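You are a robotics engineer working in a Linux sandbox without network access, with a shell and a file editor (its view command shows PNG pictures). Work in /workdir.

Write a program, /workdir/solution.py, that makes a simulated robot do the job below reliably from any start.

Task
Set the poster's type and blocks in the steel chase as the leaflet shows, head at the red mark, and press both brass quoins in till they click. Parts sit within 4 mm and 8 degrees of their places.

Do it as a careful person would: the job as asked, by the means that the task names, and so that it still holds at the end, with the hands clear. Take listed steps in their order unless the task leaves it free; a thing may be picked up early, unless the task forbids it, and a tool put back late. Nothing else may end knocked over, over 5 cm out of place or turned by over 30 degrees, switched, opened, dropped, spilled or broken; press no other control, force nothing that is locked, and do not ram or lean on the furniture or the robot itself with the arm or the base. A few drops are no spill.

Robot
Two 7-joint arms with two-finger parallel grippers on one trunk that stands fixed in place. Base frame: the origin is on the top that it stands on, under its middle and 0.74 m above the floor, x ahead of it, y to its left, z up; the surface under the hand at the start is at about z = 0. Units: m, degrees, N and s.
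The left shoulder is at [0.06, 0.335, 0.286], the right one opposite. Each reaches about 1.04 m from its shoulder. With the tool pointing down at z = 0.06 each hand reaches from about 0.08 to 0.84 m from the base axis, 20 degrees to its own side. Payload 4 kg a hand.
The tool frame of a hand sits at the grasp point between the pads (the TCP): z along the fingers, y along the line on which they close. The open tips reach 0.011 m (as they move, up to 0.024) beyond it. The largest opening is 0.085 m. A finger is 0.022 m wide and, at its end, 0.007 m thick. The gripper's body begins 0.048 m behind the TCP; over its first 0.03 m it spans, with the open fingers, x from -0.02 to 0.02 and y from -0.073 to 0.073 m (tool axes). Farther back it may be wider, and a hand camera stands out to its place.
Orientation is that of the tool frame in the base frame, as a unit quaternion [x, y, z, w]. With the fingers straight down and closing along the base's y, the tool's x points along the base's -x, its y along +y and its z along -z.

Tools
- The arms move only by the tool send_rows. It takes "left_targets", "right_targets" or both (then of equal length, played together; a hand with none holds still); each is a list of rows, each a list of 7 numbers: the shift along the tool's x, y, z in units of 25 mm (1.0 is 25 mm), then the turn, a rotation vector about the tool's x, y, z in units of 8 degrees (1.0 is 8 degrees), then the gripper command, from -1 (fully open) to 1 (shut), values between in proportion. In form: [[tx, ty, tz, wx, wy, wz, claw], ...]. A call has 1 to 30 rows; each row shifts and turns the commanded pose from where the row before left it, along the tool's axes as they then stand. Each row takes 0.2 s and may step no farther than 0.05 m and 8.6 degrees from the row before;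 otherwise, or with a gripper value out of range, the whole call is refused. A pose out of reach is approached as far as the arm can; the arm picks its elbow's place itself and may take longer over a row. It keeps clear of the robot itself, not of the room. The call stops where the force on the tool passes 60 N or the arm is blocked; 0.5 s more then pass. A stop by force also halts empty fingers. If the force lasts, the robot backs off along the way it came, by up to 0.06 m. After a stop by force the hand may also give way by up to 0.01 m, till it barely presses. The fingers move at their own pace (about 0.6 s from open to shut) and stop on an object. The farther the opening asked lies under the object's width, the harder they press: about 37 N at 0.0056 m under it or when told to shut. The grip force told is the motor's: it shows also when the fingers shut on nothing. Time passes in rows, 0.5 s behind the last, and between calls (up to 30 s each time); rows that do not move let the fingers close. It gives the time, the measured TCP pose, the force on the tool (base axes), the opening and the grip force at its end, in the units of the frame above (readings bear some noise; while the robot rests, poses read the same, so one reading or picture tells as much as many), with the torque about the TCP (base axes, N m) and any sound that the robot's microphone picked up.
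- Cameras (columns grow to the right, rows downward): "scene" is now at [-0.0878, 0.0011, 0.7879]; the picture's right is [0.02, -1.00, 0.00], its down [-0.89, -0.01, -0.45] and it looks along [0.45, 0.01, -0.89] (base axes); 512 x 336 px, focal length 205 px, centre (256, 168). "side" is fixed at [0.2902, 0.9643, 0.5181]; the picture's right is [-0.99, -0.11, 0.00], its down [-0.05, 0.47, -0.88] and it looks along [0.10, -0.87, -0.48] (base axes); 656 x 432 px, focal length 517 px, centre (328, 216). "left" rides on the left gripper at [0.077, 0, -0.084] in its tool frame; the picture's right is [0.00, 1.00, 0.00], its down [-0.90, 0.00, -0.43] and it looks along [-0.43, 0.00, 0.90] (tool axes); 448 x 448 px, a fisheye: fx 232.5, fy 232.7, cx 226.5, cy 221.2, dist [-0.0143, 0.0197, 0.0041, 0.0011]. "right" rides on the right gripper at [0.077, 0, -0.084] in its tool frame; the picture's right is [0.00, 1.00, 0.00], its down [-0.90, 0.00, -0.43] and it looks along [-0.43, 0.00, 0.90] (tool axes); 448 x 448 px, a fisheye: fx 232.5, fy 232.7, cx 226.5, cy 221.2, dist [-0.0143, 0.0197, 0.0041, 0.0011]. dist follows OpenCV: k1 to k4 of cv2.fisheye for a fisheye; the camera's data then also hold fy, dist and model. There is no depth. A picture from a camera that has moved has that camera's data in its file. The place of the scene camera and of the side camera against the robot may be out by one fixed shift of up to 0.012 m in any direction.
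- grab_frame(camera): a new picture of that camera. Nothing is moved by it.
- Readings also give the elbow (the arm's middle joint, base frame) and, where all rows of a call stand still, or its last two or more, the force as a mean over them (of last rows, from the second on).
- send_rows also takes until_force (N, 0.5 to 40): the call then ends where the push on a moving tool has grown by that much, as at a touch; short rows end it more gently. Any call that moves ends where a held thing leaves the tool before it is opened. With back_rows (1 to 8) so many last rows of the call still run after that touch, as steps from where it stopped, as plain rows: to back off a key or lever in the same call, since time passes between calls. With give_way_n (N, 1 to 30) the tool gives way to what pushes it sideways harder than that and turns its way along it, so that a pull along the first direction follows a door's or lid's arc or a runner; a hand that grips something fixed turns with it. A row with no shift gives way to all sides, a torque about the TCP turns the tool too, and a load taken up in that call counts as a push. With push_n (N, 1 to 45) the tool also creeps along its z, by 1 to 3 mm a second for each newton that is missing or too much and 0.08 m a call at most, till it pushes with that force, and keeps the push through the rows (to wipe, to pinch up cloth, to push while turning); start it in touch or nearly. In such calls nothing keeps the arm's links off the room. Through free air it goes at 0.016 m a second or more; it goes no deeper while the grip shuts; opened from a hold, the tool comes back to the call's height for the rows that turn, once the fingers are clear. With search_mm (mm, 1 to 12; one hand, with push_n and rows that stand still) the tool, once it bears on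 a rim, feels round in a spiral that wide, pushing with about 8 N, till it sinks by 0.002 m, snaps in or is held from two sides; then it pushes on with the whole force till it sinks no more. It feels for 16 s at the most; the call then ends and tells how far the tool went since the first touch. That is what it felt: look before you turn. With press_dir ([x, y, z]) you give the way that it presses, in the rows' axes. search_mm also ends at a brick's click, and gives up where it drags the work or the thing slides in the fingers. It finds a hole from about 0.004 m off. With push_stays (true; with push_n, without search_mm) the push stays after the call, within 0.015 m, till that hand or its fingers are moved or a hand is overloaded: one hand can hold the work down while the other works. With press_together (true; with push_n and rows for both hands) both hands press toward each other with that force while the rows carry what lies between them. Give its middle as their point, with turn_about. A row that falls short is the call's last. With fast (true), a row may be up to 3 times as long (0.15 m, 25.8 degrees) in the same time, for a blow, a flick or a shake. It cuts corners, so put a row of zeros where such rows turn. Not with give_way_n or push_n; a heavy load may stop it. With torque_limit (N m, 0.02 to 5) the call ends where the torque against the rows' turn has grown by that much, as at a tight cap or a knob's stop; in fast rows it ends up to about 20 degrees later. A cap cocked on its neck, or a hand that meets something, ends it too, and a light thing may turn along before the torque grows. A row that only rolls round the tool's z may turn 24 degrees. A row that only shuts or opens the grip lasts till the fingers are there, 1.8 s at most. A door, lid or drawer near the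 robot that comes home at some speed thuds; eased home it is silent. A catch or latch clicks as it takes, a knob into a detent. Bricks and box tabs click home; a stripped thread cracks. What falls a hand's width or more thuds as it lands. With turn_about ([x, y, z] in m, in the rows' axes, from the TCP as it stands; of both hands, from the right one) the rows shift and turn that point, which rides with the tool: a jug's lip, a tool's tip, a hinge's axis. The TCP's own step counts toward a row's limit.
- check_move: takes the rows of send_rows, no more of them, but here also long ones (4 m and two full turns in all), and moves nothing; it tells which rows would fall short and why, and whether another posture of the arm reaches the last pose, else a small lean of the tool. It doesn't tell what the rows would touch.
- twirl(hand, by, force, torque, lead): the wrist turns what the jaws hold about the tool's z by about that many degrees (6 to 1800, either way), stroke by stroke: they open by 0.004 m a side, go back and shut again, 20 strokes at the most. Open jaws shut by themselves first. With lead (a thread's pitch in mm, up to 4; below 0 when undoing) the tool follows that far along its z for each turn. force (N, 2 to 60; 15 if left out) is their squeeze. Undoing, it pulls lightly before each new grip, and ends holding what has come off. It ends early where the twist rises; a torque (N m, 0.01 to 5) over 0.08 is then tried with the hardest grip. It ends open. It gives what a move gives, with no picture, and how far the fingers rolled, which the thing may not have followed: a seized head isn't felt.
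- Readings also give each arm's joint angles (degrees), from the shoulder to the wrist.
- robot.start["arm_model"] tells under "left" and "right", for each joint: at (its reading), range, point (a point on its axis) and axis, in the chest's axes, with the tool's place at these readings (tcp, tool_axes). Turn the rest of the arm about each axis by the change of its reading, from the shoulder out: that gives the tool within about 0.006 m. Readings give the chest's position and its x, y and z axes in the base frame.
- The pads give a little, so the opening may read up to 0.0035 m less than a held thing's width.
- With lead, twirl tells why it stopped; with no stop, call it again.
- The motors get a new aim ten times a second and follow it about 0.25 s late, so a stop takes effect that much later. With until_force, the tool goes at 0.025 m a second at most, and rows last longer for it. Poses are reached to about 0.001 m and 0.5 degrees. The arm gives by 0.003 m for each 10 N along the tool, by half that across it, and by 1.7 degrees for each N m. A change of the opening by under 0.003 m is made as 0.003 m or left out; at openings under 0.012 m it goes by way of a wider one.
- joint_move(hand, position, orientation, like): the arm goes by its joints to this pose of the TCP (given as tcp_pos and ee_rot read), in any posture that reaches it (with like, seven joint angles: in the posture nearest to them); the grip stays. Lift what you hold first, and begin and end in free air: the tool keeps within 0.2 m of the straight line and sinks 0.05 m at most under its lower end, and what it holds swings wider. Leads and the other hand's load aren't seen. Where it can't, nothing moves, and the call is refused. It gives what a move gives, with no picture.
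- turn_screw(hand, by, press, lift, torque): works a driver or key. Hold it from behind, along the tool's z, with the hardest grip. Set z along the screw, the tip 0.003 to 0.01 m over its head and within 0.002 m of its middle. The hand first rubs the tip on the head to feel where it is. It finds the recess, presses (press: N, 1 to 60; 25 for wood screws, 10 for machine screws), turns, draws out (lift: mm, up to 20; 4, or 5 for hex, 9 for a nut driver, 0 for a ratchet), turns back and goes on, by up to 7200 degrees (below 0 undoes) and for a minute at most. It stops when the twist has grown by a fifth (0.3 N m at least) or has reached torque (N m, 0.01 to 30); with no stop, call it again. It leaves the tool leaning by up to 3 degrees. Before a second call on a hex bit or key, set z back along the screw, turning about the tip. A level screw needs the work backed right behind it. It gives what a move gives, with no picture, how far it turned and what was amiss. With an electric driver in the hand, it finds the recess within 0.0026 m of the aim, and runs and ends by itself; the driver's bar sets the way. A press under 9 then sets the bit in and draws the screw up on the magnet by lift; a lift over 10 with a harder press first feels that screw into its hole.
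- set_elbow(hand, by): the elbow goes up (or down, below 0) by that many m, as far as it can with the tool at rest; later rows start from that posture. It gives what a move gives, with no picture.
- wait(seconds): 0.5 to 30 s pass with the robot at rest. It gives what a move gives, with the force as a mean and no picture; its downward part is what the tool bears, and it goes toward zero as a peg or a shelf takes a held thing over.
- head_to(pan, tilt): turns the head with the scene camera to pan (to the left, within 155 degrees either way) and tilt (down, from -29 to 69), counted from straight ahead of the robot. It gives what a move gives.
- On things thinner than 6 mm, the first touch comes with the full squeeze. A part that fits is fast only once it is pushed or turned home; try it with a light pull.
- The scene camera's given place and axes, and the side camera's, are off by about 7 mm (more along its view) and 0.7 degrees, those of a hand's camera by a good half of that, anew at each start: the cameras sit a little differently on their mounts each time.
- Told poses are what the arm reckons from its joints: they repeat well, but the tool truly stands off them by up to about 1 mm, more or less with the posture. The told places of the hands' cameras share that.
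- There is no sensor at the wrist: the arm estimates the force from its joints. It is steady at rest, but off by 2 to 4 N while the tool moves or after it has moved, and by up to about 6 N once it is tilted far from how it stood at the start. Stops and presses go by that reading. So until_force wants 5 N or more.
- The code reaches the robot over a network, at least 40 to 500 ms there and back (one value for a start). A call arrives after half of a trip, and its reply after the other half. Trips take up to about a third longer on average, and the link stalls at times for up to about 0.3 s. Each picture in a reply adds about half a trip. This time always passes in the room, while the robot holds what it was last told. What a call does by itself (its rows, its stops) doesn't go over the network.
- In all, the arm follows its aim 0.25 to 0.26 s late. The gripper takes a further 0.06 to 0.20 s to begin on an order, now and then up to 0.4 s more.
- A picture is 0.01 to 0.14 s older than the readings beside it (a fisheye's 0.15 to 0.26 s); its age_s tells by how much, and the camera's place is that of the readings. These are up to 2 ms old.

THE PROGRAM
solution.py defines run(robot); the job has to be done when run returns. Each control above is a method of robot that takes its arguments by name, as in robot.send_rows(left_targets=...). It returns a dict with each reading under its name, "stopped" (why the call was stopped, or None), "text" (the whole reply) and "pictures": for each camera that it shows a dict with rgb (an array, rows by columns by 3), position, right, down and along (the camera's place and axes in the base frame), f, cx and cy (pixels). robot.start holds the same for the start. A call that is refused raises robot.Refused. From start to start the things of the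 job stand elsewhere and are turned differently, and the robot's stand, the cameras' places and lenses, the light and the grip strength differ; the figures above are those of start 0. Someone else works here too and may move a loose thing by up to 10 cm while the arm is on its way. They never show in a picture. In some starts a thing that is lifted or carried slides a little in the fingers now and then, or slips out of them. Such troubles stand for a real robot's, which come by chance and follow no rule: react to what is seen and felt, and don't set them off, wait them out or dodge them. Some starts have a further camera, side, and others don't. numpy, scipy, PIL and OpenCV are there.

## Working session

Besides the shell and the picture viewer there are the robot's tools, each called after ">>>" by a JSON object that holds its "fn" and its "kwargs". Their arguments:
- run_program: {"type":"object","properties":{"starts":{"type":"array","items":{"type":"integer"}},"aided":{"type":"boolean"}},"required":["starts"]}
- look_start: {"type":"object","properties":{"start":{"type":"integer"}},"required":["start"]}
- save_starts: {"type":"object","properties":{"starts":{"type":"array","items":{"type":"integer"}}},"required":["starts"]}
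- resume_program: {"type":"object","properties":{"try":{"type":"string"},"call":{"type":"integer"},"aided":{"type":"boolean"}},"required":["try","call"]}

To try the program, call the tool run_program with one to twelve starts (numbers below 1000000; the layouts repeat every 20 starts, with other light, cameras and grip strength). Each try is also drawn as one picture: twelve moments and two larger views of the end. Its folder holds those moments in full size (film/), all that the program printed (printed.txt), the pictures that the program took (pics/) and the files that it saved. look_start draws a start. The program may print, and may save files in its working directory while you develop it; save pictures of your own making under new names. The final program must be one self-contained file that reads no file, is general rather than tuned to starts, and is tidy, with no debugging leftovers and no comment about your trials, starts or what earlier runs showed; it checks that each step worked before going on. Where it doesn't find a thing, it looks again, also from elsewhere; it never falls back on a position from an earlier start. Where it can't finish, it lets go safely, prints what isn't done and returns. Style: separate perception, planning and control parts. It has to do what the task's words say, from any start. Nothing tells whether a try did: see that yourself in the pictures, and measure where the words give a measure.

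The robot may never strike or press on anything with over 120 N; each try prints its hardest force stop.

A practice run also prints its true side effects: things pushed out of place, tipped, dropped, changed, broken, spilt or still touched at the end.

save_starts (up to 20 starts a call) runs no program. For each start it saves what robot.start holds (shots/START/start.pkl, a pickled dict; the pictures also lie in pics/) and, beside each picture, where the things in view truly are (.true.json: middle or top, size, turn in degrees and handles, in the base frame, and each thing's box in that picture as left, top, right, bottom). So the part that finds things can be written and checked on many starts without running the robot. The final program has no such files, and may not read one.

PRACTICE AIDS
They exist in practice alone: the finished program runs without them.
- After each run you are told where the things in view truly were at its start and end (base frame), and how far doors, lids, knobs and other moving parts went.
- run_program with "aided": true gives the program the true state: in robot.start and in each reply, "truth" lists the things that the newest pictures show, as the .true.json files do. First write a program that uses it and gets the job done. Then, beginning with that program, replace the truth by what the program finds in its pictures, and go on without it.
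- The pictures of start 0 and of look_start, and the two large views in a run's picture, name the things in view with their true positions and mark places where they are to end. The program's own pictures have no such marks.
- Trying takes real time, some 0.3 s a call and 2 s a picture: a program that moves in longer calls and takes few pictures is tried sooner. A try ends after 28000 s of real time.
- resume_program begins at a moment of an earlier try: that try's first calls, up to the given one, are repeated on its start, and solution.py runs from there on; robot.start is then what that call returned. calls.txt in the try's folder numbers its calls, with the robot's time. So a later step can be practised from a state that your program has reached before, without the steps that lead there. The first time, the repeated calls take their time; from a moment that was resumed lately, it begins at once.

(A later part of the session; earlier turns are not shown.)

>>> {"fn": "run_program", "kwargs": {"starts": [134,135,136,137,138,139]}}

```text
start 134: the program ran to its end; ended at 865 s after 612 calls; force stops 0; side effects: none; picture: runs/028_start134/film.png
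truly, at the start (base frame, m): steel chase middle [0.32, 0.03, 0.014], turned -90.0 degrees; wood letter p middle [0.37, 0.242, 0.018], turned 5.0 degrees; wood letter r middle [0.259, 0.237, 0.018], turned -50.0 degrees; wood letter i middle [0.186, 0.384, 0.018], turned -10.0 degrees; wood letter n middle [0.446, 0.242, 0.018], turned -179.0 degrees; wood letter t middle [0.446, 0.474, 0.017], turned -32.0 degrees; long spacing stick middle [0.43, -0.18, 0.013], turned -89.0 degrees; fern picture block middle [0.247, -0.164, 0.018], turned -162.0 degrees; short spacing stick middle [0.298, -0.426, 0.011], turned -5.0 degrees; fish picture block middle [0.217, -0.283, 0.018], turned -2.0 degrees; long spacing stick middle [0.372, -0.18, 0.013], turned -92.0 degrees; star ornament middle [0.515, 0.456, 0.012], turned -29.0 degrees; wood letter s middle [0.073, 0.182, 0.012], turned -29.0 degrees; wood letter a middle [0.415, 0.18, 0.018], turned -86.0 degrees; wood letter l middle [0.315, 0.16, 0.018], turned 150.0 degrees; wood letter e middle [0.339, 0.366, 0.018], turned -76.0 degrees
truly, at the end (base frame, m): steel chase middle [0.32, 0.03, 0.014], turned -90.0 degrees; wood letter p middle [0.399, -0.032, 0.022], turned -90.0 degrees; wood letter r middle [0.399, 0.001, 0.022], turned -90.0 degrees; wood letter i middle [0.399, 0.029, 0.022], turned -90.0 degrees; wood letter n middle [0.399, 0.058, 0.022], turned 90.0 degrees; wood letter t middle [0.399, 0.094, 0.022], turned -90.0 degrees; long spacing stick middle [0.372, 0.03, 0.017], turned -90.0 degrees; fern picture block middle [0.338, -0.013, 0.022], turned -90.0 degrees; short spacing stick middle [0.338, 0.031, 0.017], turned -90.0 degrees; fish picture block middle [0.338, 0.074, 0.022],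 turned -90.0 degrees; long spacing stick middle [0.249, 0.029, 0.017], turned -90.0 degrees; star ornament middle [0.276, 0.1, 0.022], turned -90.0 degrees; wood letter s middle [0.276, -0.013, 0.022], turned 90.0 degrees; wood letter a middle [0.277, 0.02, 0.022], turned -90.0 degrees; wood letter l middle [0.277, 0.05, 0.022], turned -90.0 degrees; wood letter e middle [0.277, 0.076, 0.022], turned -90.0 degrees
The forme is set and both quoins have clicked.

start 135: the program ran to its end; ended at 1075 s after 662 calls; force stops 0; side effects: none; picture: runs/028_start135/film.png
truly, at the start (base frame, m): steel chase middle [0.37, 0.03, 0.014], turned -90.0 degrees; wood letter p middle [0.37, 0.255, 0.018], turned -84.0 degrees; wood letter r middle [0.093, 0.182, 0.012], turned -128.0 degrees; wood letter i middle [0.225, 0.406, 0.018], turned -28.0 degrees; wood letter n middle [0.465, 0.255, 0.018], turned -97.0 degrees; wood letter t middle [0.432, 0.479, 0.016], turned -156.0 degrees; long spacing stick middle [0.507, -0.17, 0.013], turned 78.0 degrees; fern picture block middle [0.23, -0.136, 0.018], turned 129.0 degrees; short spacing stick middle [0.274, -0.413, 0.013], turned 16.0 degrees; fish picture block middle [0.229, -0.231, 0.018], turned 162.0 degrees; long spacing stick middle [0.422, -0.18, 0.013], turned -92.0 degrees; star ornament middle [0.545, 0.438, 0.011], turned -12.0 degrees; wood letter s middle [0.21, 0.196, 0.015], turned -170.0 degrees; wood letter a middle [0.428, 0.201, 0.018], turned 94.0 degrees; wood letter l middle [0.37, 0.18, 0.018], turned -93.0 degrees; wood letter e middle [0.407, 0.349, 0.018], turned 168.0 degrees
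truly, at the end (base frame, m): steel chase middle [0.37, 0.03, 0.014], turned -90.0 degrees; wood letter p middle [0.449, -0.032, 0.022], turned -90.0 degrees; wood letter r middle [0.449, 0.001, 0.022], turned -90.0 degrees; wood letter i middle [0.449, 0.029, 0.022], turned -90.0 degrees; wood letter n middle [0.449, 0.058, 0.022], turned -90.0 degrees; wood letter t middle [0.449, 0.094, 0.022], turned -90.0 degrees; long spacing stick middle [0.422, 0.031, 0.017], turned 90.0 degrees; fern picture block middle [0.388, -0.013, 0.022], turned -90.0 degrees; short spacing stick middle [0.388, 0.031, 0.017], turned -90.0 degrees; fish picture block middle [0.388, 0.075, 0.022], turned -90.0 degrees; long spacing stick middle [0.299, 0.03, 0.017], turned -90.0 degrees; star ornament middle [0.326, -0.038, 0.022], turned 90.0 degrees; wood letter s middle [0.326, -0.013, 0.022], turned -90.0 degrees; wood letter a middle [0.327, 0.02, 0.022], turned -90.0 degrees; wood letter l middle [0.326, 0.05, 0.022], turned -90.0 degrees; wood letter e middle [0.327, 0.076, 0.022], turned -90.0 degrees
The forme is set and both quoins have clicked.

start 136: the program ran to its end; ended at 904 s after 581 calls; force stops 0; side effects: none; picture: runs/028_start136/film.png
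truly, at the start (base frame, m): steel chase middle [0.37, -0.02, 0.014], turned -90.0 degrees; wood letter p middle [0.37, 0.205, 0.018], turned -84.0 degrees; wood letter r middle [0.172, 0.224, 0.012], turned -171.0 degrees; wood letter i middle [0.204, 0.308, 0.01], turned -175.0 degrees; wood letter n middle [0.431, 0.203, 0.018], turned -30.0 degrees; wood letter t middle [0.487, 0.338, 0.018], turned 126.0 degrees; long spacing stick middle [0.511, -0.165, 0.013], turned 88.0 degrees; fern picture block middle [0.24, -0.216, 0.018], turned -18.0 degrees; short spacing stick middle [0.383, -0.388, 0.013], turned -113.0 degrees; fish picture block middle [0.296, -0.348, 0.018], turned -38.0 degrees; long spacing stick middle [0.422, -0.23, 0.013], turned -92.0 degrees; star ornament middle [0.407, 0.339, 0.018], turned -125.0 degrees; wood letter s middle [0.166, 0.155, 0.012], turned -54.0 degrees; wood letter a middle [0.465, 0.13, 0.018], turned -86.0 degrees; wood letter l middle [0.387, 0.116, 0.018], turned -42.0 degrees; wood letter e middle [0.37, 0.28, 0.018], turned -99.0 degrees
truly, at the end (base frame, m): steel chase middle [0.37, -0.02, 0.014], turned -90.0 degrees; wood letter p middle [0.448, -0.082, 0.022], turned -90.0 degrees; wood letter r middle [0.449, -0.048, 0.022], turned -90.0 degrees; wood letter i middle [0.449, -0.021, 0.022], turned 90.0 degrees; wood letter n middle [0.449, 0.008, 0.022], turned -90.0 degrees; wood letter t middle [0.449, 0.044, 0.022], turned -90.0 degrees; long spacing stick middle [0.422, -0.019, 0.017], turned 90.0 degrees; fern picture block middle [0.387, -0.063, 0.022], turned -90.0 degrees; short spacing stick middle [0.388, -0.019, 0.017], turned 90.0 degrees; fish picture block middle [0.388, 0.025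, 0.022], turned -90.0 degrees; long spacing stick middle [0.299, -0.02, 0.017], turned -90.0 degrees; star ornament middle [0.326, -0.088, 0.022], turned 90.0 degrees; wood letter s middle [0.326, -0.062, 0.022], turned -90.0 degrees; wood letter a middle [0.326, -0.03, 0.022], turned -90.0 degrees; wood letter l middle [0.326, 0.001, 0.022], turned -90.0 degrees; wood letter e middle [0.326, 0.026, 0.022], turned -90.0 degrees
The forme is set and both quoins have clicked.

start 137: the program ran to its end; ended at 1097 s after 618 calls; force stops 0; side effects: none; picture: runs/028_start137/film.png
truly, at the start (base frame, m): steel chase middle [0.37, -0.02, 0.014], turned -90.0 degrees; wood letter p middle [0.405, 0.19, 0.018], turned 65.0 degrees; wood letter r middle [0.254, 0.232, 0.018], turned -15.0 degrees; wood letter i middle [0.211, 0.316, 0.016], turned 88.0 degrees; wood letter n middle [0.492, 0.205, 0.018], turned -95.0 degrees; wood letter t middle [0.429, 0.428, 0.016], turned -160.0 degrees; long spacing stick middle [0.48, -0.23, 0.013], turned -89.0 degrees; fern picture block middle [0.28, -0.19, 0.018], turned -87.0 degrees; short spacing stick middle [0.243, -0.395, 0.013], turned -28.0 degrees; fish picture block middle [0.236, -0.292, 0.018], turned -18.0 degrees; long spacing stick middle [0.422, -0.23, 0.013], turned -92.0 degrees; star ornament middle [0.495, 0.36, 0.018], turned 47.0 degrees; wood letter s middle [0.251, 0.163, 0.018], turned -42.0 degrees; wood letter a middle [0.465, 0.13, 0.018], turned -86.0 degrees; wood letter l middle [0.395, 0.103, 0.018], turned -101.0 degrees; wood letter e middle [0.401, 0.297, 0.018], turned 76.0 degrees
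truly, at the end (base frame, m): steel chase middle [0.371, -0.02, 0.014], turned -90.0 degrees; wood letter p middle [0.449, -0.083, 0.022], turned -90.0 degrees; wood letter r middle [0.449, -0.049, 0.022], turned -90.0 degrees; wood letter i middle [0.449, -0.022, 0.022], turned 90.0 degrees; wood letter n middle [0.449, 0.007, 0.022], turned -90.0 degrees; wood letter t middle [0.448, 0.044, 0.022], turned -90.0 degrees; long spacing stick middle [0.299, -0.02, 0.017], turned -90.0 degrees; fern picture block middle [0.388, -0.064, 0.022], turned -90.0 degrees; short spacing stick middle [0.388, -0.019, 0.017], turned 90.0 degrees; fish picture block middle [0.388, 0.024, 0.022], turned -90.0 degrees; long spacing stick middle [0.354, -0.02, 0.017], turned -90.0 degrees; star ornament middle [0.327, -0.089, 0.022], turned -90.0 degrees; wood letter s middle [0.327, -0.064, 0.022], turned -90.0 degrees; wood letter a middle [0.327, -0.031, 0.022], turned -90.0 degrees; wood letter l middle [0.326, 0.0, 0.022], turned -90.0 degrees; wood letter e middle [0.326, 0.025, 0.022], turned -90.0 degrees
The forme is set and both quoins have clicked.

start 138: the program ran to its end; ended at 1028 s after 593 calls; force stops 0; side effects: none; picture: runs/028_start138/film.png
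truly, at the start (base frame, m): steel chase middle [0.37, -0.12, 0.014], turned -90.0 degrees; wood letter p middle [0.405, 0.085, 0.018], turned 41.0 degrees; wood letter r middle [0.122, 0.021, 0.012], turned 164.0 degrees; wood letter i middle [0.271, 0.236, 0.018], turned 151.0 degrees; wood letter n middle [0.465, 0.105, 0.018], turned -97.0 degrees; wood letter t middle [0.467, 0.298, 0.018], turned 110.0 degrees; long spacing stick middle [0.48, -0.33, 0.013], turned -89.0 degrees; fern picture block middle [0.235, -0.28, 0.018], turned 104.0 degrees; short spacing stick middle [0.508, -0.563, 0.012], turned 126.0 degrees; fish picture block middle [0.294, -0.417, 0.018], turned -101.0 degrees; long spacing stick middle [0.425, -0.342, 0.013], turned 82.0 degrees; star ornament middle [0.392, 0.331, 0.016], turned 21.0 degrees; wood letter s middle [0.275, 0.03, 0.018], turned -83.0 degrees; wood letter a middle [0.482, 0.034, 0.018], turned -59.0 degrees; wood letter l middle [0.37, 0.03, 0.018], turned -93.0 degrees; wood letter e middle [0.37, 0.18, 0.018], turned -99.0 degrees
truly, at the end (base frame, m): steel chase middle [0.37, -0.12, 0.014], turned -90.0 degrees; wood letter p middle [0.449, -0.182, 0.022], turned -90.0 degrees; wood letter r middle [0.449, -0.148, 0.022], turned -90.0 degrees; wood letter i middle [0.449, -0.121, 0.022], turned 90.0 degrees; wood letter n middle [0.449, -0.092, 0.022], turned -90.0 degrees; wood letter t middle [0.449, -0.056, 0.022], turned -90.0 degrees; long spacing stick middle [0.422, -0.119, 0.017], turned -90.0 degrees; fern picture block middle [0.388, -0.162, 0.022], turned -90.0 degrees; short spacing stick middle [0.388, -0.119, 0.017], turned -90.0 degrees; fish picture block middle [0.388, -0.075,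 0.022], turned -90.0 degrees; long spacing stick middle [0.354, -0.119, 0.017], turned 90.0 degrees; star ornament middle [0.327, -0.187, 0.022], turned -90.0 degrees; wood letter s middle [0.327, -0.162, 0.022], turned -90.0 degrees; wood letter a middle [0.327, -0.13, 0.022], turned -90.0 degrees; wood letter l middle [0.326, -0.099, 0.022], turned -90.0 degrees; wood letter e middle [0.326, -0.074, 0.022], turned -90.0 degrees
The forme is set and both quoins have clicked.

start 139: the program ran to its end; ended at 387 s after 200 calls; force stops 0; side effects: none; picture: runs/028_start139/film.png
truly, at the start (base frame, m): steel chase middle [0.37, 0.03, 0.014], turned -90.0 degrees; wood letter p middle [0.392, 0.24, 0.018], turned 13.0 degrees; wood letter r middle [0.309, 0.263, 0.018], turned -30.0 degrees; wood letter i middle [0.067, 0.212, 0.012], turned 151.0 degrees; wood letter n middle [0.465, 0.255, 0.018], turned -97.0 degrees; wood letter t middle [0.468, 0.46, 0.018], turned 39.0 degrees; long spacing stick middle [0.48, -0.18, 0.013], turned -89.0 degrees; fern picture block middle [0.289, -0.124, 0.018], turned -57.0 degrees; short spacing stick middle [0.211, -0.34, 0.011], turned -57.0 degrees; fish picture block middle [0.222, -0.253, 0.018], turned 98.0 degrees; long spacing stick middle [0.422, -0.18, 0.013], turned -92.0 degrees; star ornament middle [0.455, 0.353, 0.018], turned -57.0 degrees; wood letter s middle [0.297, 0.199, 0.018], turned -110.0 degrees; wood letter a middle [0.475, 0.183, 0.018], turned -71.0 degrees; wood letter l middle [0.388, 0.178, 0.018], turned 156.0 degrees; wood letter e middle [0.393, 0.369, 0.018], turned 26.0 degrees
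truly, at the end (base frame, m): steel chase middle [0.37, 0.03, 0.014], turned -90.0 degrees; wood letter p middle [0.392, 0.24, 0.018], turned 13.0 degrees; wood letter r middle [0.309, 0.263, 0.018], turned -30.0 degrees; wood letter i middle [0.002, 0.242, 0.012], turned 153.0 degrees; wood letter n middle [0.448, 0.057, 0.022], turned -90.0 degrees; wood letter t middle [0.448, 0.094, 0.022], turned -90.0 degrees; long spacing stick middle [0.48, -0.18, 0.013], turned -89.0 degrees; fern picture block middle [0.289, -0.124, 0.018], turned -57.0 degrees; short spacing stick middle [0.211, -0.34, 0.011], turned -57.0 degrees; fish picture block middle [0.222, -0.253, 0.018], turned 98.0 degrees; long spacing stick middle [0.422, -0.18, 0.013], turned -92.0 degrees; star ornament middle [0.455, 0.353, 0.018], turned -57.0 degrees; wood letter s middle [0.297, 0.199, 0.018], turned -110.0 degrees; wood letter a middle [0.475, 0.183, 0.018], turned -71.0 degrees; wood letter l middle [0.388, 0.178, 0.018], turned 156.0 degrees; wood letter e middle [0.393, 0.369, 0.018], turned 26.0 degrees
Trying the letter I again: there is no clear way
Trying the letter I again: there is no clear way
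Trying the letter I again: there is no clear way
Trying the letter I again: there is no clear way
Trying the letter I again: there is no clear way
Trying the letter I again: there is no clear way
Trying the letter I again: there is no clear way
Trying the letter I again: there is no clear way
Trying the letter I again: there is no clear way
Trying the letter I again: there is no clear way
Trying the letter I again: there is no clear way
Trying the letter I again: there is no clear way
Trying the letter I again: there is no clear way
Trying the letter I again: there is no clear way
Trying the letter I again: there is no clear way
Trying the letter I again: there is no clear way
Trying the letter I again: there is no clear way
Trying the letter I again: there is no clear way
Trying the letter I again: there is no clear way
Trying the letter I again: there is no clear way
Trying the letter I again: there is no clear way
Trying the letter I again: there is no clear way
Trying the letter I again: there is no clear way
Trying the letter I again: there is no clear way
Trying the letter I again: there is no clear way
Trying the letter I again: there is no clear way
Trying the letter I again: there is no clear way
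Stopped: the letter I would not go in
Not seen in place: letter I, letter R, letter P, long stick, fish block, short stick, fern block, long stick, star ornament, letter E, letter L, letter A, letter S, star ornament, long stick, quoin, quoin
```

View /workdir/runs/028_start139/film.png

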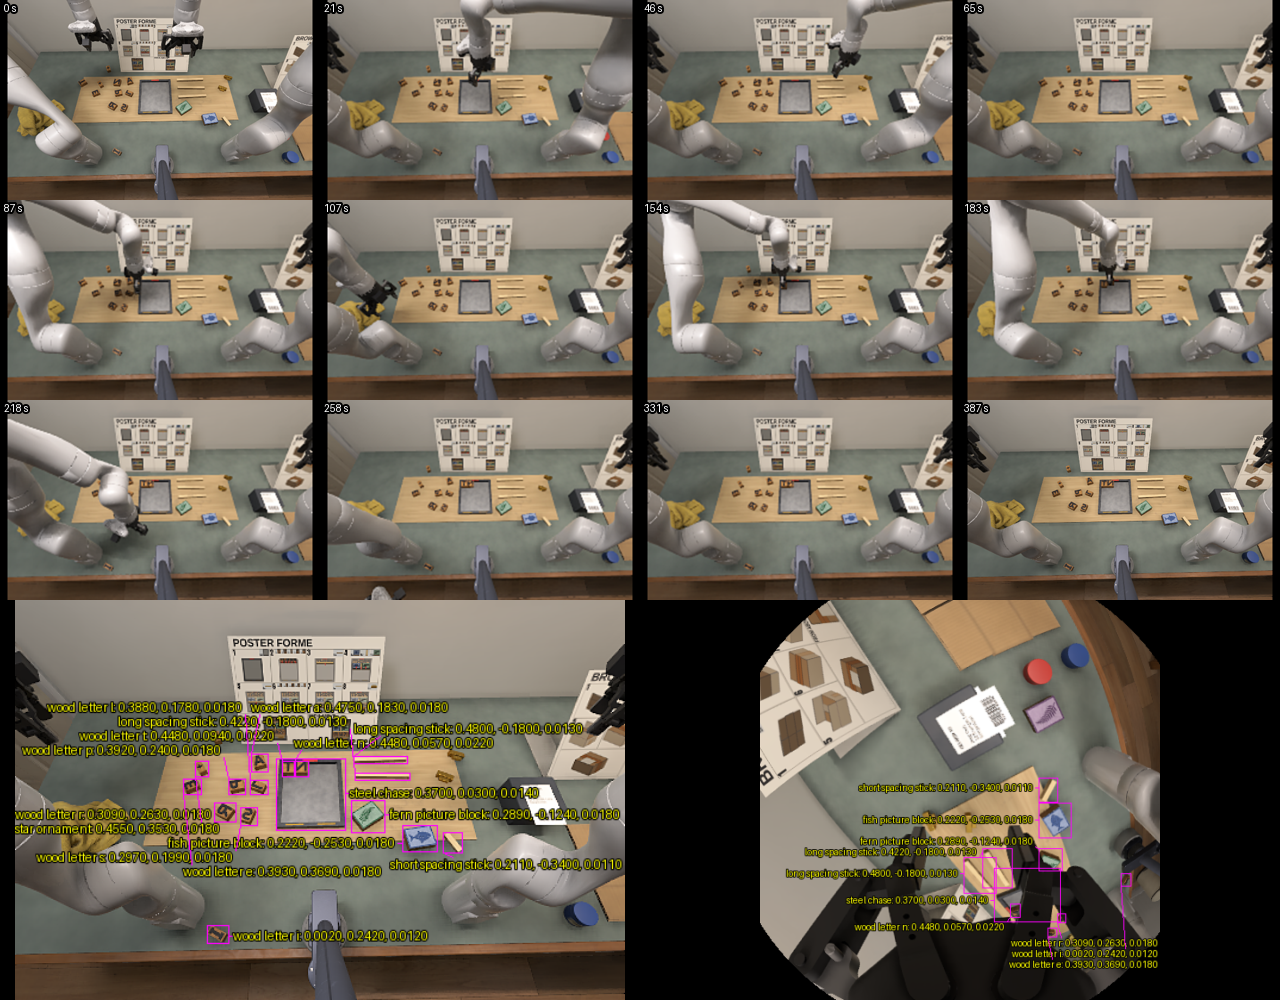

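```bash
cd /workdir && cat src/f_plan.py
```

```text
# ---- Where each part goes ----

# A part's place in the chase when all is pushed up to the head and to the left. `beside` is the
# height of what stands left of it; a part that `closes` its line has to enter a tight gap.
Slot = namedtuple("Slot", "shape line place beside closes")


def lay_out():
    slots, y = [], CHASE.inner[1]
    for number, line in enumerate(LEAFLET):
        x, beside = -CHASE.inner[0], CHASE.rim
        for index, shape in enumerate(line):
            width, length, height = shape.half
            if shape.is_quoin:
                place = np.mean(CHASE.quoin_marks[index][:2]), (y - CHASE.inner[1]) / 2, height
            else:
                place = x + width, y - length, height
            slots.append(Slot(shape, number, place, beside, index == len(line) - 1 and not shape.is_quoin))
            x, beside = x + 2 * width, 2 * height
        y -= 2 * line[0].half[1]
    return slots


SLOTS = lay_out()


def is_upright(part):
    return part.frame[2, 2] > 0.75


def equal_poses(part):
    return [part.frame, part.frame @ turn(180 * Z)] if part.shape.reversible else [part.frame]


def misfit(part, slot, chase):
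    """The vector of six by which the part is off the slot."""
    return min((offset(chase @ shift(*slot.place), frame) for frame in equal_poses(part)),
               key=lambda error: np.linalg.norm(error[3:]))


def lies_near(error):
    """Whether a part with this misfit lies flat in the chase, a push or two from its slot."""
    return (np.abs(error - (4, -40, 0, 0, 0, 0)) < (7, 43, 3, 5, 5, 12)).all()


def is_home(error, pushed):
    """Whether the part sits tight, or well within its tolerance where further pushes have not helped."""
    return (np.abs(error[[0, 1, 5]]) < np.array([2.2, 1.2, 2]) + min(0.6 * max(pushed - 1, 0), 1.8)).all()


def within_tolerance(error):
    return np.linalg.norm(error[:2]) < 4 and abs(error[2]) < 4 and np.linalg.norm(error[3:]) < 8


def levelled(shape, frame):
    """The pose without any slope that is too slight to tell from none."""
    up = frame[2, :3] * (np.abs(frame[2, :3]) * np.maximum(shape.half, 12) > 1.0)
    return frame @ turn(swing(unit(up), frame[2, :3]))


def near_foot(slot, short=-12):
    """Whether a finger behind the part, that far short of its slot, would stand over the chase's rim."""
    return slot.place[1] + short - slot.shape.half[1] < 22 - CHASE.inner[1]


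def farthest_back(slot):
    """How far short of its slot a part may be set down."""
    return 0 if slot.shape.is_quoin else min(slot.place[1] - slot.shape.half[1] + CHASE.inner[1] - 3, 26)


# ---- Choosing grips and ways ----

# `hold` is the tool's pose in the frame of the part, which lies at `frame`; `goal` is where the part
# is put down to be taken afresh, or None if it goes into the chase.
Move = namedtuple("Move", "cost arm part frame hold width opening goal")
HOVER, CARRY_HEIGHT, SIDE_ROOM, LET_GO = 45.0, 50.0, 3.0, 5.0
CHANCY = 400.0  # The cost of a pose that may or may not be clear of clutter.
QUARTER_TURNS = [pose(rotation) for rotation in Rotation.create_group("O").as_matrix().round()]


def hold_at(tip, width, spin=0, pitch=0):
    """The tool's pose with the finger tips, that far apart, round the given point."""
    return shift(*tip) @ turn(pitch * Y) @ turn(spin * Z) @ DOWN @ shift(z=-tip_reach(width))


def pad_offset(shape):
    """How far right of the part's middle a finger has to be to pass the neighbour on the left."""
    return max(PAD_HALF_WIDTH + 2 - shape.half[0], 0)


def seating_holds(slot):
    """Holds from head to foot that keep the pads clear of the part's neighbours, each with its cost."""
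    (_, right), (_, head), (_, top) = slot.shape.spans[-1]
    aside, height = pad_offset(slot.shape), top - (7.5 if slot.shape.is_quoin else 10)
    if near_foot(slot) or (slot.closes and aside):
        height = max(height, CHASE.rim + 1.5 - slot.shape.half[2] - 6 * slot.shape.is_stick)
    for spin, pitch in itertools.product((0, 180), (0,) if right < 16 else (0, -14, 14)):
        yield abs(pitch) / 2, hold_at((aside, 0, height + abs(pitch) / 12), 2 * head, spin, pitch), 2 * head


@functools.lru_cache(maxsize=None)
def staging_holds(shape, up, sign, tipping):
    """Holds that carry a part as it lies, with one of its axes up, or tip it a quarter turn toward upright."""
    holds = []
    for axes in QUARTER_TURNS:
        (width, length, height), face = np.abs(shape.half @ axes[:3, :3]), axes[2, :3]
        if axes[up, 2] * sign <= 0 or 2 * length > WIDE_OPEN - 8 or (face[1] and shape.is_quoin):
            continue
        if tipping:
            slants = [(side, side * pitch, 0) for side in (-1, 1) for pitch in (35, 45, 55)
                      if side == face[0] or face[2] < 0]
        else:
            slants = [(0, pitch, 0) for pitch in (0, -15, 15, -30, 30, -42, 42)]
            slants += [(0, 0, -14), (0, 0, 14), (-1, 0, 0), (1, 0, 0)]
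        for (side, pitch, askew), depth in itertools.product(slants, (11, 6)):
            lean = math.radians(abs(pitch))
            z = max(height - depth, PAD_HALF_WIDTH * math.sin(lean) + 2.2 - height)
            x = max(width - depth, PAD_HALF_WIDTH * math.cos(lean) + 2.2 - width) if tipping else 5 + width / 4
            hold = axes @ turn(askew * X) @ hold_at((side * x, 0, z), 2 * length, 0, pitch)
            posture = turn(-90 * side * tipping * Y) @ inverse(axes)
            if hand_body(2 * length + 10).at(settled(shape, posture, 0) @ hold).points()[..., 2].min() > 0.4:
                cost = abs(pitch) / 10 + abs(askew) + 11 - depth + 6 * abs(side) * (not tipping)
                holds.append((cost, hold, 2 * length, posture))
    return holds


class Planner:
    """Chooses grips, resting places and ways that keep clear of what is known."""

    def __init__(self, arms):
        self.arms, self.bench, self.tried = arms, None, []

    def room(self, body, obstacles):
        """The gap round a body; clutter counts as a steep heap."""
        points = body.points(3)
        heap = np.minimum(1.9 * self.bench.depth_in_clutter(points) + 25, 290)
        return min(body.gap(obstacles, 12), (points[..., 2] - heap).min())

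    def overhangs(self, body):
        """Whether the body would meet the clutter if that had tall, upright sides."""
        points = body.points(3)
        return ((self.bench.depth_in_clutter(points) > -10) & (points[..., 2] < 125)).any()

    def risk(self, arm, tool, openings, obstacles):
        """The cost of having the hand at this pose, or infinity where it cannot be."""
        hover = tool @ shift(z=-HOVER)
        if not (arm.reach.allows(tool) and arm.reach.allows(hover)):
            return math.inf
        bodies = [hand_body(opening).at(tool) for opening in openings] + [hand_body(openings[0]).at(hover)]
        room = min(self.room(body, obstacles) for body in bodies)
        if room < 1:
            return math.inf
        return 6 / room + CHANCY * any(map(self.overhangs, bodies)) + arm.reach.effort(tool)

    def grasp(self, arm, part, frame, hold, width, obstacles, cost):
        """The move that comes round the part with the fingers well apart or, failing that, only just."""
        for earlier in (move.frame @ move.hold for move in self.tried[-12:] if move.arm is arm):
            if np.linalg.norm(arm.reach.wrist(earlier) - arm.reach.wrist(frame @ hold)) < 25:
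                cost += 20 if apart(earlier, frame @ hold)[1] < 10 else 10
        for opening, dearer in ((min(width + 15, WIDE_OPEN), 0), (width + 8, 5)):
            risk = self.risk(arm, frame @ hold, (opening, width), obstacles)
            if risk < math.inf:
                return [Move(cost + dearer + risk + 3 * arm.parked, arm, part, frame, hold, width, opening, None)]
        return []

    def count_try(self, move):
        """Notes the move as tried; returns how often its part has now been gone for where it lies."""
        self.tried.append(move)
        return sum(each.part.shape is move.part.shape and apart(each.frame, move.frame)[0] < 8 for each in self.tried)

    def seaters(self, slot):
        """The arms that can bring a part to the slot, each with a cost, a hold and that hold's width."""
        seat = self.bench.chase @ shift(*slot.place)
        for arm, (cost, hold, width) in itertools.product(self.arms, seating_holds(slot)):
            if all(arm.reach.allows(seat @ shift(0, -back) @ hold) for back in (0, farthest_back(slot))):
                yield arm, cost + (arm.reach.roll(seat @ hold) / 85) ** 4, hold, width

    def seating_moves(self, part, slot, obstacles):
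        """Grasps of an upright part with which it can go straight into the chase."""
        seat = self.bench.chase @ shift(*slot.place)
        for (arm, cost, hold, width), frame in itertools.product(self.seaters(slot), equal_poses(part)):
            effort = cost + np.sum(np.divide(apart(frame, seat), (100, 60)))
            yield from self.grasp(arm, part, levelled(part.shape, frame), hold, width, obstacles, effort)

    def handiest(self, tools):
        """The arm that best gets to these poses, and the poses, turned half round if that suits it."""
        options = [(arm, [tool @ turn(spin * Z) for tool in tools]) for arm in self.arms for spin in (0, 180)]
        return min(options, key=lambda each: (not all(map(each[0].reach.allows, each[1])), each[0].parked,
                                              apart(each[0].aim, each[1][0])[1]))

    def staging_grasps(self, part, arms, obstacles, tipping):
        """Grasps for putting the part down elsewhere, each with the posture that it then has."""
        frame = levelled(part.shape, part.frame)
        up = np.argmax(np.abs(frame[2, :3]))
        for cost, hold, width, posture in staging_holds(part.shape, up, np.sign(frame[2, up]), tipping):
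            for arm in arms:
                for move in self.grasp(arm, part, frame, hold, width, obstacles, cost):
                    yield move, posture

    def outlook(self, part, slot, arm, obstacles):
        """The cost of the best grasp that would take the part on from where it lies."""
        if is_upright(part):
            return min((move.cost for move in self.seating_moves(part, slot, obstacles)), default=math.inf)
        costs = [move.cost for move, _ in self.staging_grasps(part, [arm], obstacles, True)]
        return 42 * round(1 - part.frame[2, 2]) + min(costs, default=math.inf)

    def resting_spots(self, part, slot, arm):
        """The points on the board that are roomy and easy to reach, each with its cost."""
        things, radius = self.bench.things(part), np.hypot(*part.shape.half[:2])
        x, y = self.bench.board_half - radius - 8
        spots, next_arms = [], {seater[0] for seater in self.seaters(slot)} or {arm}
        lattice = list(itertools.product(np.linspace(-x, x, 29), np.linspace(-y, y, 9), [BOARD_TOP]))
        for spot in apply(self.bench.board, lattice):
            room = Boxes(shift(*spot)[None], np.array([[0, 0, 60]])).gap(things, radius + 45) - radius
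            if room > 5:
                strain = (arm.reach.strain(spot) + min(other.reach.strain(spot) for other in next_arms)) / 2
                ways = np.linalg.norm(spot - part.frame[:3, 3]) + np.linalg.norm(spot - self.bench.chase[:3, 3])
                spots.append((120 / room + strain + ways / 120, spot))
        return sorted(spots, key=lambda each: each[0])[:24:2]

    def with_goal(self, move, posture, slot, spots):
        """The move completed by the best place and turn for putting the part down in this posture."""
        part, obstacles, options = move.part, self.bench.obstacles(move.part), []
        for (cost, spot), yaw in itertools.product(spots, range(0, 360, 24)):
            goal = settled(part.shape, shift(*spot) @ turn(yaw * Z) @ posture, BOARD_TOP + 0.6)
            cost += self.risk(move.arm, goal @ move.hold, (move.width + 10,), obstacles)
            if cost < math.inf:
                options.append((cost + apart(move.frame @ move.hold, goal @ move.hold)[1] / 60, goal))
        best = move._replace(cost=math.inf)
        for cost, goal in sorted(options, key=lambda each: each[0])[:60]:
            if move.cost + cost + (8 if goal[2, 2] > 0.8 else 55) < best.cost:
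                cost += move.cost + self.outlook(part._replace(frame=goal), slot, move.arm, obstacles)
                best = move._replace(cost=cost, goal=goal) if cost < best.cost else best
        return best

    def rerouted(self, move, hold, slot):
        """The move for a part that has swung into this hold: to a spot that suits it, or else as the hand meant to."""
        as_meant = settled(move.part.shape, move.goal @ move.hold @ inverse(hold), BOARD_TOP + 0.6)
        spots = self.resting_spots(move.part, slot, move.arm)
        return self.with_goal(move._replace(hold=hold, goal=as_meant), pose(move.goal[:3, :3]), slot, spots)

    def staging_moves(self, part, slot, tipping):
        """Moves that put the part down on a free spot where it can be taken better."""
        spots = {arm: self.resting_spots(part, slot, arm) for arm in self.arms}
        grasps = self.staging_grasps(part, self.arms, self.bench.obstacles(part), tipping)
        for move, posture in sorted(grasps, key=lambda each: each[0].cost)[:12]:
            move = self.with_goal(move, posture, slot, spots[move.arm])
            if move.cost < math.inf:
                yield move

    def next_move(self, parts, slot, wanted=True):
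        """Straight into the chase if one of the parts allows it with ease, otherwise by way of a free spot."""
        moves = [move for part in filter(is_upright, parts) if wanted
                 for move in self.seating_moves(part, slot, self.bench.obstacles(part))]
        for tipping, part in itertools.product((True, False), parts):
            if not any(move.cost < (30 if move.goal is None else 60) for move in moves):
                moves += itertools.islice(self.staging_moves(part, slot, tipping), 3)
        return min(moves, key=lambda move: move.cost, default=None)

    def way_out(self, part):
        """The short, level shift that takes the part toward the open without running into anything."""
        obstacles, body, middle = self.bench.obstacles(part), part.shape.bulk.at(part.frame), part.frame[:3, 3]
        standing = obstacles.only(obstacles.points()[..., 2].max(1) > 13)

        def gain(step):
            inward = step @ unit(self.bench.chase[:3, 3] - middle)
            off_clutter = min(-self.bench.depth_in_clutter(middle + step), 130)
            bump = min(body.at(shift(*step / 3)).gap(standing), 0)
            return body.at(shift(*step)).gap(standing, 25) + 0.3 * (inward + off_clutter) + 3 * bump

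        return max((apply(turn(angle * Z), 25 * X) for angle in range(0, 360, 15)), key=gain)

    def drag(self, part):
        """For a part that no grip fits: arms, and ways for shut fingers on its top to draw it clear, the best first."""
        obstacles, body, way = self.bench.obstacles(part), part.shape.bulk.at(part.frame), self.way_out(part)
        top, options = shift(*part.frame[:2, 3], body.points()[..., 2].max()), []
        for arm, yaw, pitch in itertools.product(self.arms, range(0, 360, 20), (0, -20, 20, -35, 35, -48, 48)):
            start = top @ turn(yaw * Z) @ hold_at((0, 0, abs(pitch) / 6), 0, 0, pitch)
            risk = sum(self.risk(arm, shift(*step + 2 * Z) @ start, (0,), obstacles) for step in (0, way))
            if risk < math.inf:
                options.append((abs(pitch) + risk, arm, start, way))
        return [option[1:] for option in sorted(options, key=lambda each: each[0])]

    def release_point(self, slot, hold, width):
        """How far short of its slot, and how high, the fingers have room to let the part go; None if nowhere."""
        earlier = [each.shape.bulk.at(shift(*each.place) @ shift(-1.5)) for each in SLOTS[:SLOTS.index(slot)]]
        around = Boxes.joined([self.bench.fixtures] + [part.shape.bulk.at(part.frame) for part in self.bench.loose])
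        obstacles = Boxes.joined([CHASE.bulk, around.at(inverse(self.bench.chase))] + earlier)
        seat, farthest = shift(*slot.place), farthest_back(slot)
        body = Boxes.joined([hand_body(width), hand_body(width + LET_GO)]).at(hold)
        for lift in np.arange(0.6, 1 if slot.shape.is_quoin else 12):
            for back in np.linspace(min(farthest, 11), farthest, 9):
                if body.at(seat @ shift(0, -back, lift)).gap(obstacles, 3) > 0.5:
                    return min(back + 1, farthest), lift
        return None

    def pushes(self, part, slot):
        """Start and end poses of the shut fingers for each push that brings the part home; None without room."""
        error, (width, length, height) = misfit(part, slot, self.bench.chase), part.shape.half
        seat, skew = self.bench.chase @ shift(*slot.place), abs(math.sin(math.radians(error[5])))
        over_rim, margin, strokes = CHASE.rim + 0.5 - height, 5 + PAD_HALF_WIDTH * skew, []
        if error[0] > 2.2 and not slot.closes:
            reach = width + PAD_HALF_WIDTH
            strokes.append([(error[0] + reach + margin, error[1], over_rim), (reach, error[1], over_rim)])
        aside, reach = pad_offset(part.shape), length + PAD_THICKNESS
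        under_top = height - (2.7 if part.shape.relief else 4)
        tip = over_rim if part.shape.is_stick and near_foot(slot, error[1]) else under_top
        strokes.append([(aside, error[1] - reach - margin, tip), (aside, 0.6 - reach, tip)])
        strokes = [[seat @ hold_at(point, 0) for point in stroke] for stroke in strokes]
        things = self.bench.things(part)
        return strokes if all(hand_body(0).at(start).gap(things, 3) > -1 for start, _ in strokes) else None

    @staticmethod
    def lookout(move):
        """Where the hand checks on the part: just short of the grasp, or upright if the camera would be too low."""
        hover, middle = move.frame @ move.hold @ shift(z=-HOVER), move.frame[:3, 3]
        upright = tool_pose(middle + 75 * Z, yaw_and_lean(hover)[0])
        too_low = unit(apply(hover, CAMERA_PLACE) - middle)[2] < 0.6
        return upright if too_low and move.arm.reach.allows(upright) else hover

    def ways(self, arm, end, load=None):
        """Clear paths for the tool: up to carrying height, across, and down again."""
        body = hand_body(arm.asked_opening if load is None else round(arm.opening))
        body = body if load is None else Boxes.joined([body, load])
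        obstacles = self.bench.obstacles() if self.bench else None
        for higher, bow, turning in itertools.product((0, 45, 85, 150, 220), (0, 130), ((0, 1), (0.6, 1), (0, 0.4))):
            first, last = (shift(z=max(CARRY_HEIGHT + higher - body.at(tool).points()[..., 2].min(), 0)) @ tool
                           for tool in (arm.aim, end))
            across = arm.reach.sweep(first, last, arm.roll, turning, bow)
            passing = (body.at(tool) for tool in across[:-1])
            if not self.bench or all(self.room(each, obstacles) > 4 and not self.overhangs(each) for each in passing):
                yield straight(arm.aim, first) + across + straight(last, end)

    def viewpoints(self, arm, point, height, roll):
        """Tool poses that put the camera over the point, those nearest the given wrist roll first."""
        poses = []
        outward = unit((point - arm.reach.shoulder) * (1, 1, 0))
        for farther, yaw in itertools.product((0, 50, 100), range(0, 360, 15)):
            tool = tool_pose((0, 0, 0), yaw)
            tool = shift(*(point[0], point[1], height) + farther * outward - apply(tool, CAMERA_PLACE)) @ tool
            if arm.reach.allows(tool):
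                poses.append((abs(arm.reach.roll(tool) - roll) + 3 * farther, tool))
        for _, tool in sorted(poses, key=lambda each: each[0]):
            if not self.bench or self.room(hand_body(WIDE_OPEN).at(tool), self.bench.fixtures) > 10:
                yield tool


def entry(slot, back, lift, room=SIDE_ROOM, trial=0):
    """The part's poses, from its slot, on the way in: down, then left against its neighbour.

    A part that closes a line finds its neighbour with the left end lowered while the right end
    is still above the rim, and only then sinks. A quoin goes down the middle of its gap."""
    if slot.shape.is_quoin:
        aside = (0, -0.9, 0.9)[trial]
        return [shift(0, aside, 19), shift(0, aside, 8), shift(0, -0.5, 4)]
    if not slot.closes:
        return [shift(room, -back, 27), shift(room, -back, lift + 0.5), shift(-0.3, -back, lift)]
    right, firmer = CHASE.rim + 4.5, -0.7 * trial
    left = min(slot.beside - 4.5, right)
    middle, slope = (left + right) / 2, turn(-Y * math.degrees((right - left) / (2 * slot.shape.half[0])))
    sloping = [shift(x, -back, z) @ slope for x, z in ((room, 27), (room, middle), (firmer - 0.5, middle))]
    return sloping + [shift(firmer - 0.2, -back, max(min(left, 8), lift)), shift(firmer + 0.4, -back, lift)]
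```

```bash
cd /workdir && cat src/e_arm.py src/g_ctl.py; tail -75 runs/028_start139/calls.txt | awk '{printf "%s %s %s | ", $1,$2,$4}'
```

```text
# ======================================================================================
# Planning
# ======================================================================================

DOWN = turn(180 * Y)
ROW_LENGTH, ROW_TURN = 36.0, 7.5


def tool_pose(place, yaw, lean=(0, 0, 0)):
    """The tool pointing down, turned about the vertical and then leant by a level rotation vector."""
    return shift(*place) @ turn(lean) @ turn(yaw * Z) @ DOWN


def yaw_and_lean(tool):
    lean = swing(-Z, tool[:3, 2])
    return heading(-(turn(-lean) @ tool)[:3, 0]), lean


def straight(start, end, step=ROW_LENGTH, angle=ROW_TURN):
    """Evenly spaced poses after start, up to end."""
    between = offset(start, end)
    count = max(1, math.ceil(max(np.linalg.norm(between[:3]) / step, np.linalg.norm(between[3:]) / angle)))
    return [nudged(start, between * (i + 1) / count) for i in range(count)]


class Reach:
    """What one arm can do with its elbow up."""

    ROLL_LIMIT = 165

    def __init__(self, model, chest):
        points = apply(chest, 1000 * np.array(model["point"] + [model["tcp"]]))
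        self.shoulder = points[1]
        self.upper, self.fore, self.hand = (np.linalg.norm(points[i + 2] - points[i]) for i in (1, 3, 5))
        self.pan_sign = np.sign(model["axis"][0][2])
        self.roll_sign = np.sign(np.dot(model["axis"][6], model["tool_axes"][2]))
        self.nearest, self.farthest = self._span(model["range"][3][1] - 3), self._span(model["range"][3][0] + 22)

    def _span(self, bend):
        return math.sqrt(self.upper ** 2 + self.fore ** 2 + 2 * self.upper * self.fore * math.cos(math.radians(bend)))

    def wrist(self, tool):
        return tool[:3, 3] - self.hand * tool[:3, 2]

    def elbow(self, tool):
        way = self.wrist(tool) - self.shoulder
        span = np.linalg.norm(way)
        along = (span ** 2 + self.upper ** 2 - self.fore ** 2) / (2 * span)
        upward = unit(Z - way * way[2] / span ** 2)
        return self.shoulder + along * way / span + math.sqrt(max(self.upper ** 2 - along ** 2, 0)) * upward

    def roll(self, tool):
        """The last joint's turn about the tool's z; zero with the camera away from the elbow."""
        return -heading((self.wrist(tool) - self.elbow(tool)) @ tool[:3, :3])

    def bend(self, tool):
        """The wrist's bend, and how much of it goes the same way as the elbow's."""
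        wrist = self.wrist(tool)
        bend = swing(unit(wrist - self.elbow(tool)), tool[:3, 2])
        return np.linalg.norm(bend), bend @ unit(np.cross(Z, wrist - self.shoulder))

    def posture(self, tool):
        """The joint angles for a tool that points straight down."""
        wrist, elbow = self.wrist(tool), self.elbow(tool)
        links = [Z, elbow - self.shoulder, wrist - elbow, -Z]
        first, second, third = (np.linalg.norm(swing(a, b)) for a, b in zip(links, links[1:]))
        pan, roll = self.pan_sign * heading(wrist - self.shoulder), self.roll_sign * self.roll(tool)
        return [pan, first, 0, second, 0, third, roll]

    def strain(self, point):
        """A cost for working at a point that is awkwardly near or far."""
        return (max(abs(level_distance(point, self.shoulder) - 400) - 50, 0) / 30) ** 2

    def allows(self, tool):
        if not self.nearest <= np.linalg.norm(self.wrist(tool) - self.shoulder) <= self.farthest:
            return False
        bend, downward = self.bend(tool)
        return 12 < bend < 108 and downward > 8 and abs(self.roll(tool)) < self.ROLL_LIMIT

    def effort(self, tool):
        """A cost for nearing the last joint's end, the arm's full stretch or a straight wrist."""
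        stretch = np.linalg.norm(self.wrist(tool) - self.shoulder)
        return (self.roll(tool) / 85) ** 4 + (stretch / 470) ** 4 + (max(38 - self.bend(tool)[1], 0) / 7) ** 2

    def sweep(self, start, end, roll, turning, bow):
        """Poses from start to end that keep off the shoulder and turn the way the last joint can.

        `roll` is that joint's turn at the start, `turning` the stretch of the way over which the
        tool turns, and `bow` how far the way bends away from the trunk."""
        (yaw, lean), (end_yaw, end_lean) = yaw_and_lean(start), yaw_and_lean(end)
        bearing = heading(self.wrist(end) - self.shoulder) - heading(self.wrist(start) - self.shoulder)
        expected = wrapped(bearing) - (self.roll(end) - roll)
        spin = expected + wrapped(end_yaw - yaw - expected)
        shares, poses = np.linspace(0, 1, 25), [start]
        for share, turned in zip(shares[1:], np.interp(shares[1:], turning, (0, 1))):
            place = (start + share * (end - start))[:3, 3] + 2 * bow * math.sqrt(share * (1 - share)) * X
            tool = tool_pose(place, yaw + turned * spin, lean + turned * (end_lean - lean))
            way = self.wrist(tool) - self.shoulder
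            lacking = math.sqrt(max(self.nearest ** 2 - way[2] ** 2, 0)) - np.linalg.norm(way[:2])
            poses.append(shift(*max(lacking, 0) * unit(way[:2])) @ tool)
        steps = np.array([apart(a, b) for a, b in zip(poses, poses[1:])]) / (ROW_LENGTH, ROW_TURN)
        done = np.concatenate([[0], np.cumsum(steps.max(1) + 1e-6)])
        marks = np.interp(np.linspace(0, done[-1], math.ceil(done[-1]) + 1)[1:-1], done, range(len(poses)))
        return [nudged(poses[int(mark)], mark % 1 * offset(poses[int(mark)], poses[int(mark) + 1]))
                for mark in marks] + [end]


# ======================================================================================
# Control
# ======================================================================================


class Setback(Exception):
    """A step did not work out; the job goes on from what is then seen."""


class NoWay(Setback):
    """A move was not begun."""


class Rig:
    """The robot with its two arms, and its latest readings."""

    def __init__(self, robot):
        self.robot, self.reading = robot, robot.start
        chest = pose(np.array(robot.start["chest axes"]).T, 1000 * np.array(robot.start["chest position"]))
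        self.arms = [Arm(self, side, Reach(robot.start["arm_model"][side], chest)) for side in ("left", "right")]
        self.head, self.clicked = Camera(), False

    def call(self, control, **arguments):
        try:
            reply = getattr(self.robot, control)(**arguments)
        except self.robot.Refused as refusal:
            raise Setback(f"{control} was refused: {refusal}") from refusal
        if "left_tcp_pos" in reply:
            self.reading = reply
        self.clicked |= any(sound in str(reply.get("heard")) for sound in ("snap", "click"))
        return reply

    def limbs(self, looking=None):
        """The robot's links as rods (start, end, radius), without the hand that looks."""
        rods = [((0, 0, 25), (0, 0, 300), 55)]
        for arm in self.arms:
            shoulder, wrist = arm.reach.shoulder, arm.reach.wrist(arm.tool)
            rods += [(shoulder * (1, 1, 0) + 25 * Z, shoulder, 47), (shoulder, arm.elbow, 62), (arm.elbow, wrist, 56)]
            if arm is not looking:
                rods.append((wrist, arm.tool[:3, 3], 85))
        return rods

    def head_view(self):
        return View(self.call("grab_frame", camera="scene")["pictures"]["scene"], self.head, self.limbs())


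class Arm:
    """One arm with its gripper and camera. Its `aim` is the commanded pose, from which rows go on."""

    def __init__(self, rig, side, reach):
        self.rig, self.side, self.reach = rig, side, reach
        outward = np.sign(reach.shoulder[1])
        self.camera, self.rest = Camera(), tool_pose(reach.shoulder + (270, 190 * outward, 55), -60 * outward)
        self.aim, self.asked_opening, self.parked, self.balked = self.tool, WIDE_OPEN, False, 0

    def read(self, name):
        return np.array(self.rig.reading[f"{self.side}_{name}"], float)

    @property
    def tool(self):
        return pose(Rotation.from_quat(self.read("ee_rot")).as_matrix(), 1000 * self.read("tcp_pos"))

    @property
    def elbow(self):
        return 1000 * self.read("elbow")

    @property
    def sag(self):
        return self.reach.elbow(self.tool) - self.elbow

    @property
    def twisted(self):
        """Whether the shoulder has wound round, the elbow has swung down, the wrist has flipped or no way will do."""
        joints = self.read("joint angles")
        wound = abs(wrapped(joints[0] - self.reach.posture(self.tool)[0])) + abs(joints[2])
        return wound > 135 or np.linalg.norm(self.sag) > 350 or joints[5] < 0 or self.balked > 11

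    @property
    def opening(self):
        return 1000 * float(self.read("grip_width"))

    @property
    def roll(self):
        return self.reach.roll_sign * self.read("joint angles")[6]

    @property
    def holding(self):
        return self.asked_opening == 0 and self.opening > 4

    def rows(self, poses):
        claw = float(np.clip(1 - 2 * self.asked_opening / WIDE_OPEN, -1, 1))
        steps = [offset(a, b) / (25, 25, 25, 8, 8, 8) for a, b in zip([self.aim] + poses, poses)]
        return {f"{self.side}_targets": [step.tolist() + [claw] for step in steps]}

    def can_follow(self, poses):
        chosen = np.unique(np.linspace(0, len(poses) - 1, 30).round().astype(int))
        verdict = self.rig.call("check_move", **self.rows([poses[i] for i in chosen]))["text"]
        self.balked = self.balked + 1 if "fall short" in verdict else 0
        return not self.balked

    def follow(self, poses, **options):
        """Moves through the poses; returns why it stopped early, or None."""
        for chosen in np.array_split(np.array(poses), math.ceil(len(poses) / 28)):
            rows = self.rows(straight(self.aim, chosen[0], 48, 8.4) + list(chosen[1:]))
            reply = self.rig.call("send_rows", **rows, **options)
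            distance, angle = apart(self.tool, chosen[-1])
            if reply["stopped"] or distance > 6 or angle > 4:
                self.aim = self.tool
                return reply["stopped"] or "the arm fell short"
            self.aim = nudged(chosen[-1], 0.3 * offset(chosen[-1], self.tool))
        return None

    def must_follow(self, poses):
        stopped = self.follow(poses)
        if stopped:
            raise Setback(stopped)

    def move_to(self, end, step=ROW_LENGTH):
        self.must_follow(straight(self.aim, end, step))

    def creep(self, corners):
        """Moves slowly from pose to pose until something resists; returns why it stopped, or None."""
        poses = [each for a, b in zip([self.aim] + corners, corners) for each in straight(a, b, 4, 1.5) + [b]]
        return self.follow(poses, until_force=10)

    def press(self, force, way=()):
        """Pushes straight down, on the spot or all along a way, and eases off again."""
        for push, poses in ((force, [self.aim] * 6 + list(way)), (1, [self.aim] * 6)):
            self.rig.call("send_rows", **self.rows(poses), push_n=push, press_dir=(-self.aim[2, :3]).tolist())
        self.aim = self.tool

    def grip(self, opening):
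        self.asked_opening = opening
        self.follow([self.aim])

    def raise_elbow(self):
        if np.linalg.norm(self.sag) > 140 and self.tool[2, 3] > 55 and self.read("joint angles")[5] > 30:
            self.rig.call("set_elbow", hand=self.side, by=self.sag[2] / 1000)

    def untwist(self):
        """Lifts the hand and goes to its resting place by the joints, into the usual posture."""
        self.balked = 0
        self.follow(straight(self.aim, shift(z=self.rest[2, 3] - self.aim[2, 3]) @ self.aim))
        self.rig.call("joint_move", hand=self.side, position=(self.rest[:3, 3] / 1000).tolist(),
                      orientation=Rotation.from_matrix(self.rest[:3, :3]).as_quat().tolist(),
                      like=[float(angle) for angle in self.reach.posture(self.rest)])
        self.aim = self.tool

    def view(self):
        picture = self.rig.call("grab_frame", camera=self.side)["pictures"][self.side]
        return View(picture, self.camera, self.rig.limbs(self), self.tool, self.opening)


126 240.6 grab_frame | 127 244.5 send_rows | 128 246.0 send_rows | 129 247.5 send_rows | 130 248.8 send_rows | 131 250.0 send_rows | 132 252.6 set_elbow | 133 253.1 check_move | 134 257.6 send_rows | 135 257.9 grab_frame | 136 258.5 check_move | 137 260.9 send_rows | 138 261.2 grab_frame | 139 263.6 check_move | 140 263.9 check_move | 141 264.3 check_move | 142 264.7 check_move | 143 265.1 check_move | 144 266.3 check_move | 145 270.6 send_rows | 146 274.4 send_rows | 147 274.7 grab_frame | 148 278.7 send_rows | 149 280.5 send_rows | 150 281.9 send_rows | 151 283.2 send_rows | 152 284.4 send_rows | 153 286.4 set_elbow | 154 286.8 check_move | 155 293.4 send_rows | 156 293.7 grab_frame | 157 294.2 check_move | 158 297.5 send_rows | 159 298.0 grab_frame | 160 298.5 check_move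 | 161 300.6 send_rows | 162 300.9 grab_frame | 163 305.8 send_rows | 164 314.2 joint_move | 165 316.2 send_rows | 166 319.5 check_move | 167 321.5 send_rows | 168 324.4 check_move | 169 326.4 send_rows | 170 327.9 send_rows | 171 330.8 check_move | 172 333.3 send_rows | 173 336.0 check_move | 174 337.6 send_rows | 175 339.3 send_rows | 176 342.1 check_move | 177 344.2 send_rows | 178 348.2 send_rows | 179 349.6 check_move | 180 351.3 send_rows | 181 354.4 check_move | 182 356.4 send_rows | 183 358.9 send_rows | 184 361.4 check_move | 185 363.5 send_rows | 186 365.1 check_move | 187 367.0 send_rows | 188 368.7 check_move | 189 370.5 send_rows | 190 372.0 send_rows | 191 373.6 check_move | 192 375.3 send_rows | 193 376.7 check_move | 194 378.5 send_rows | 195 380.0 check_move | 196 382.2 send_rows | 197 383.8 send_rows | 198 385.1 send_rows | 199 385.4 check_move | 200 387.2 send_rows | 
```

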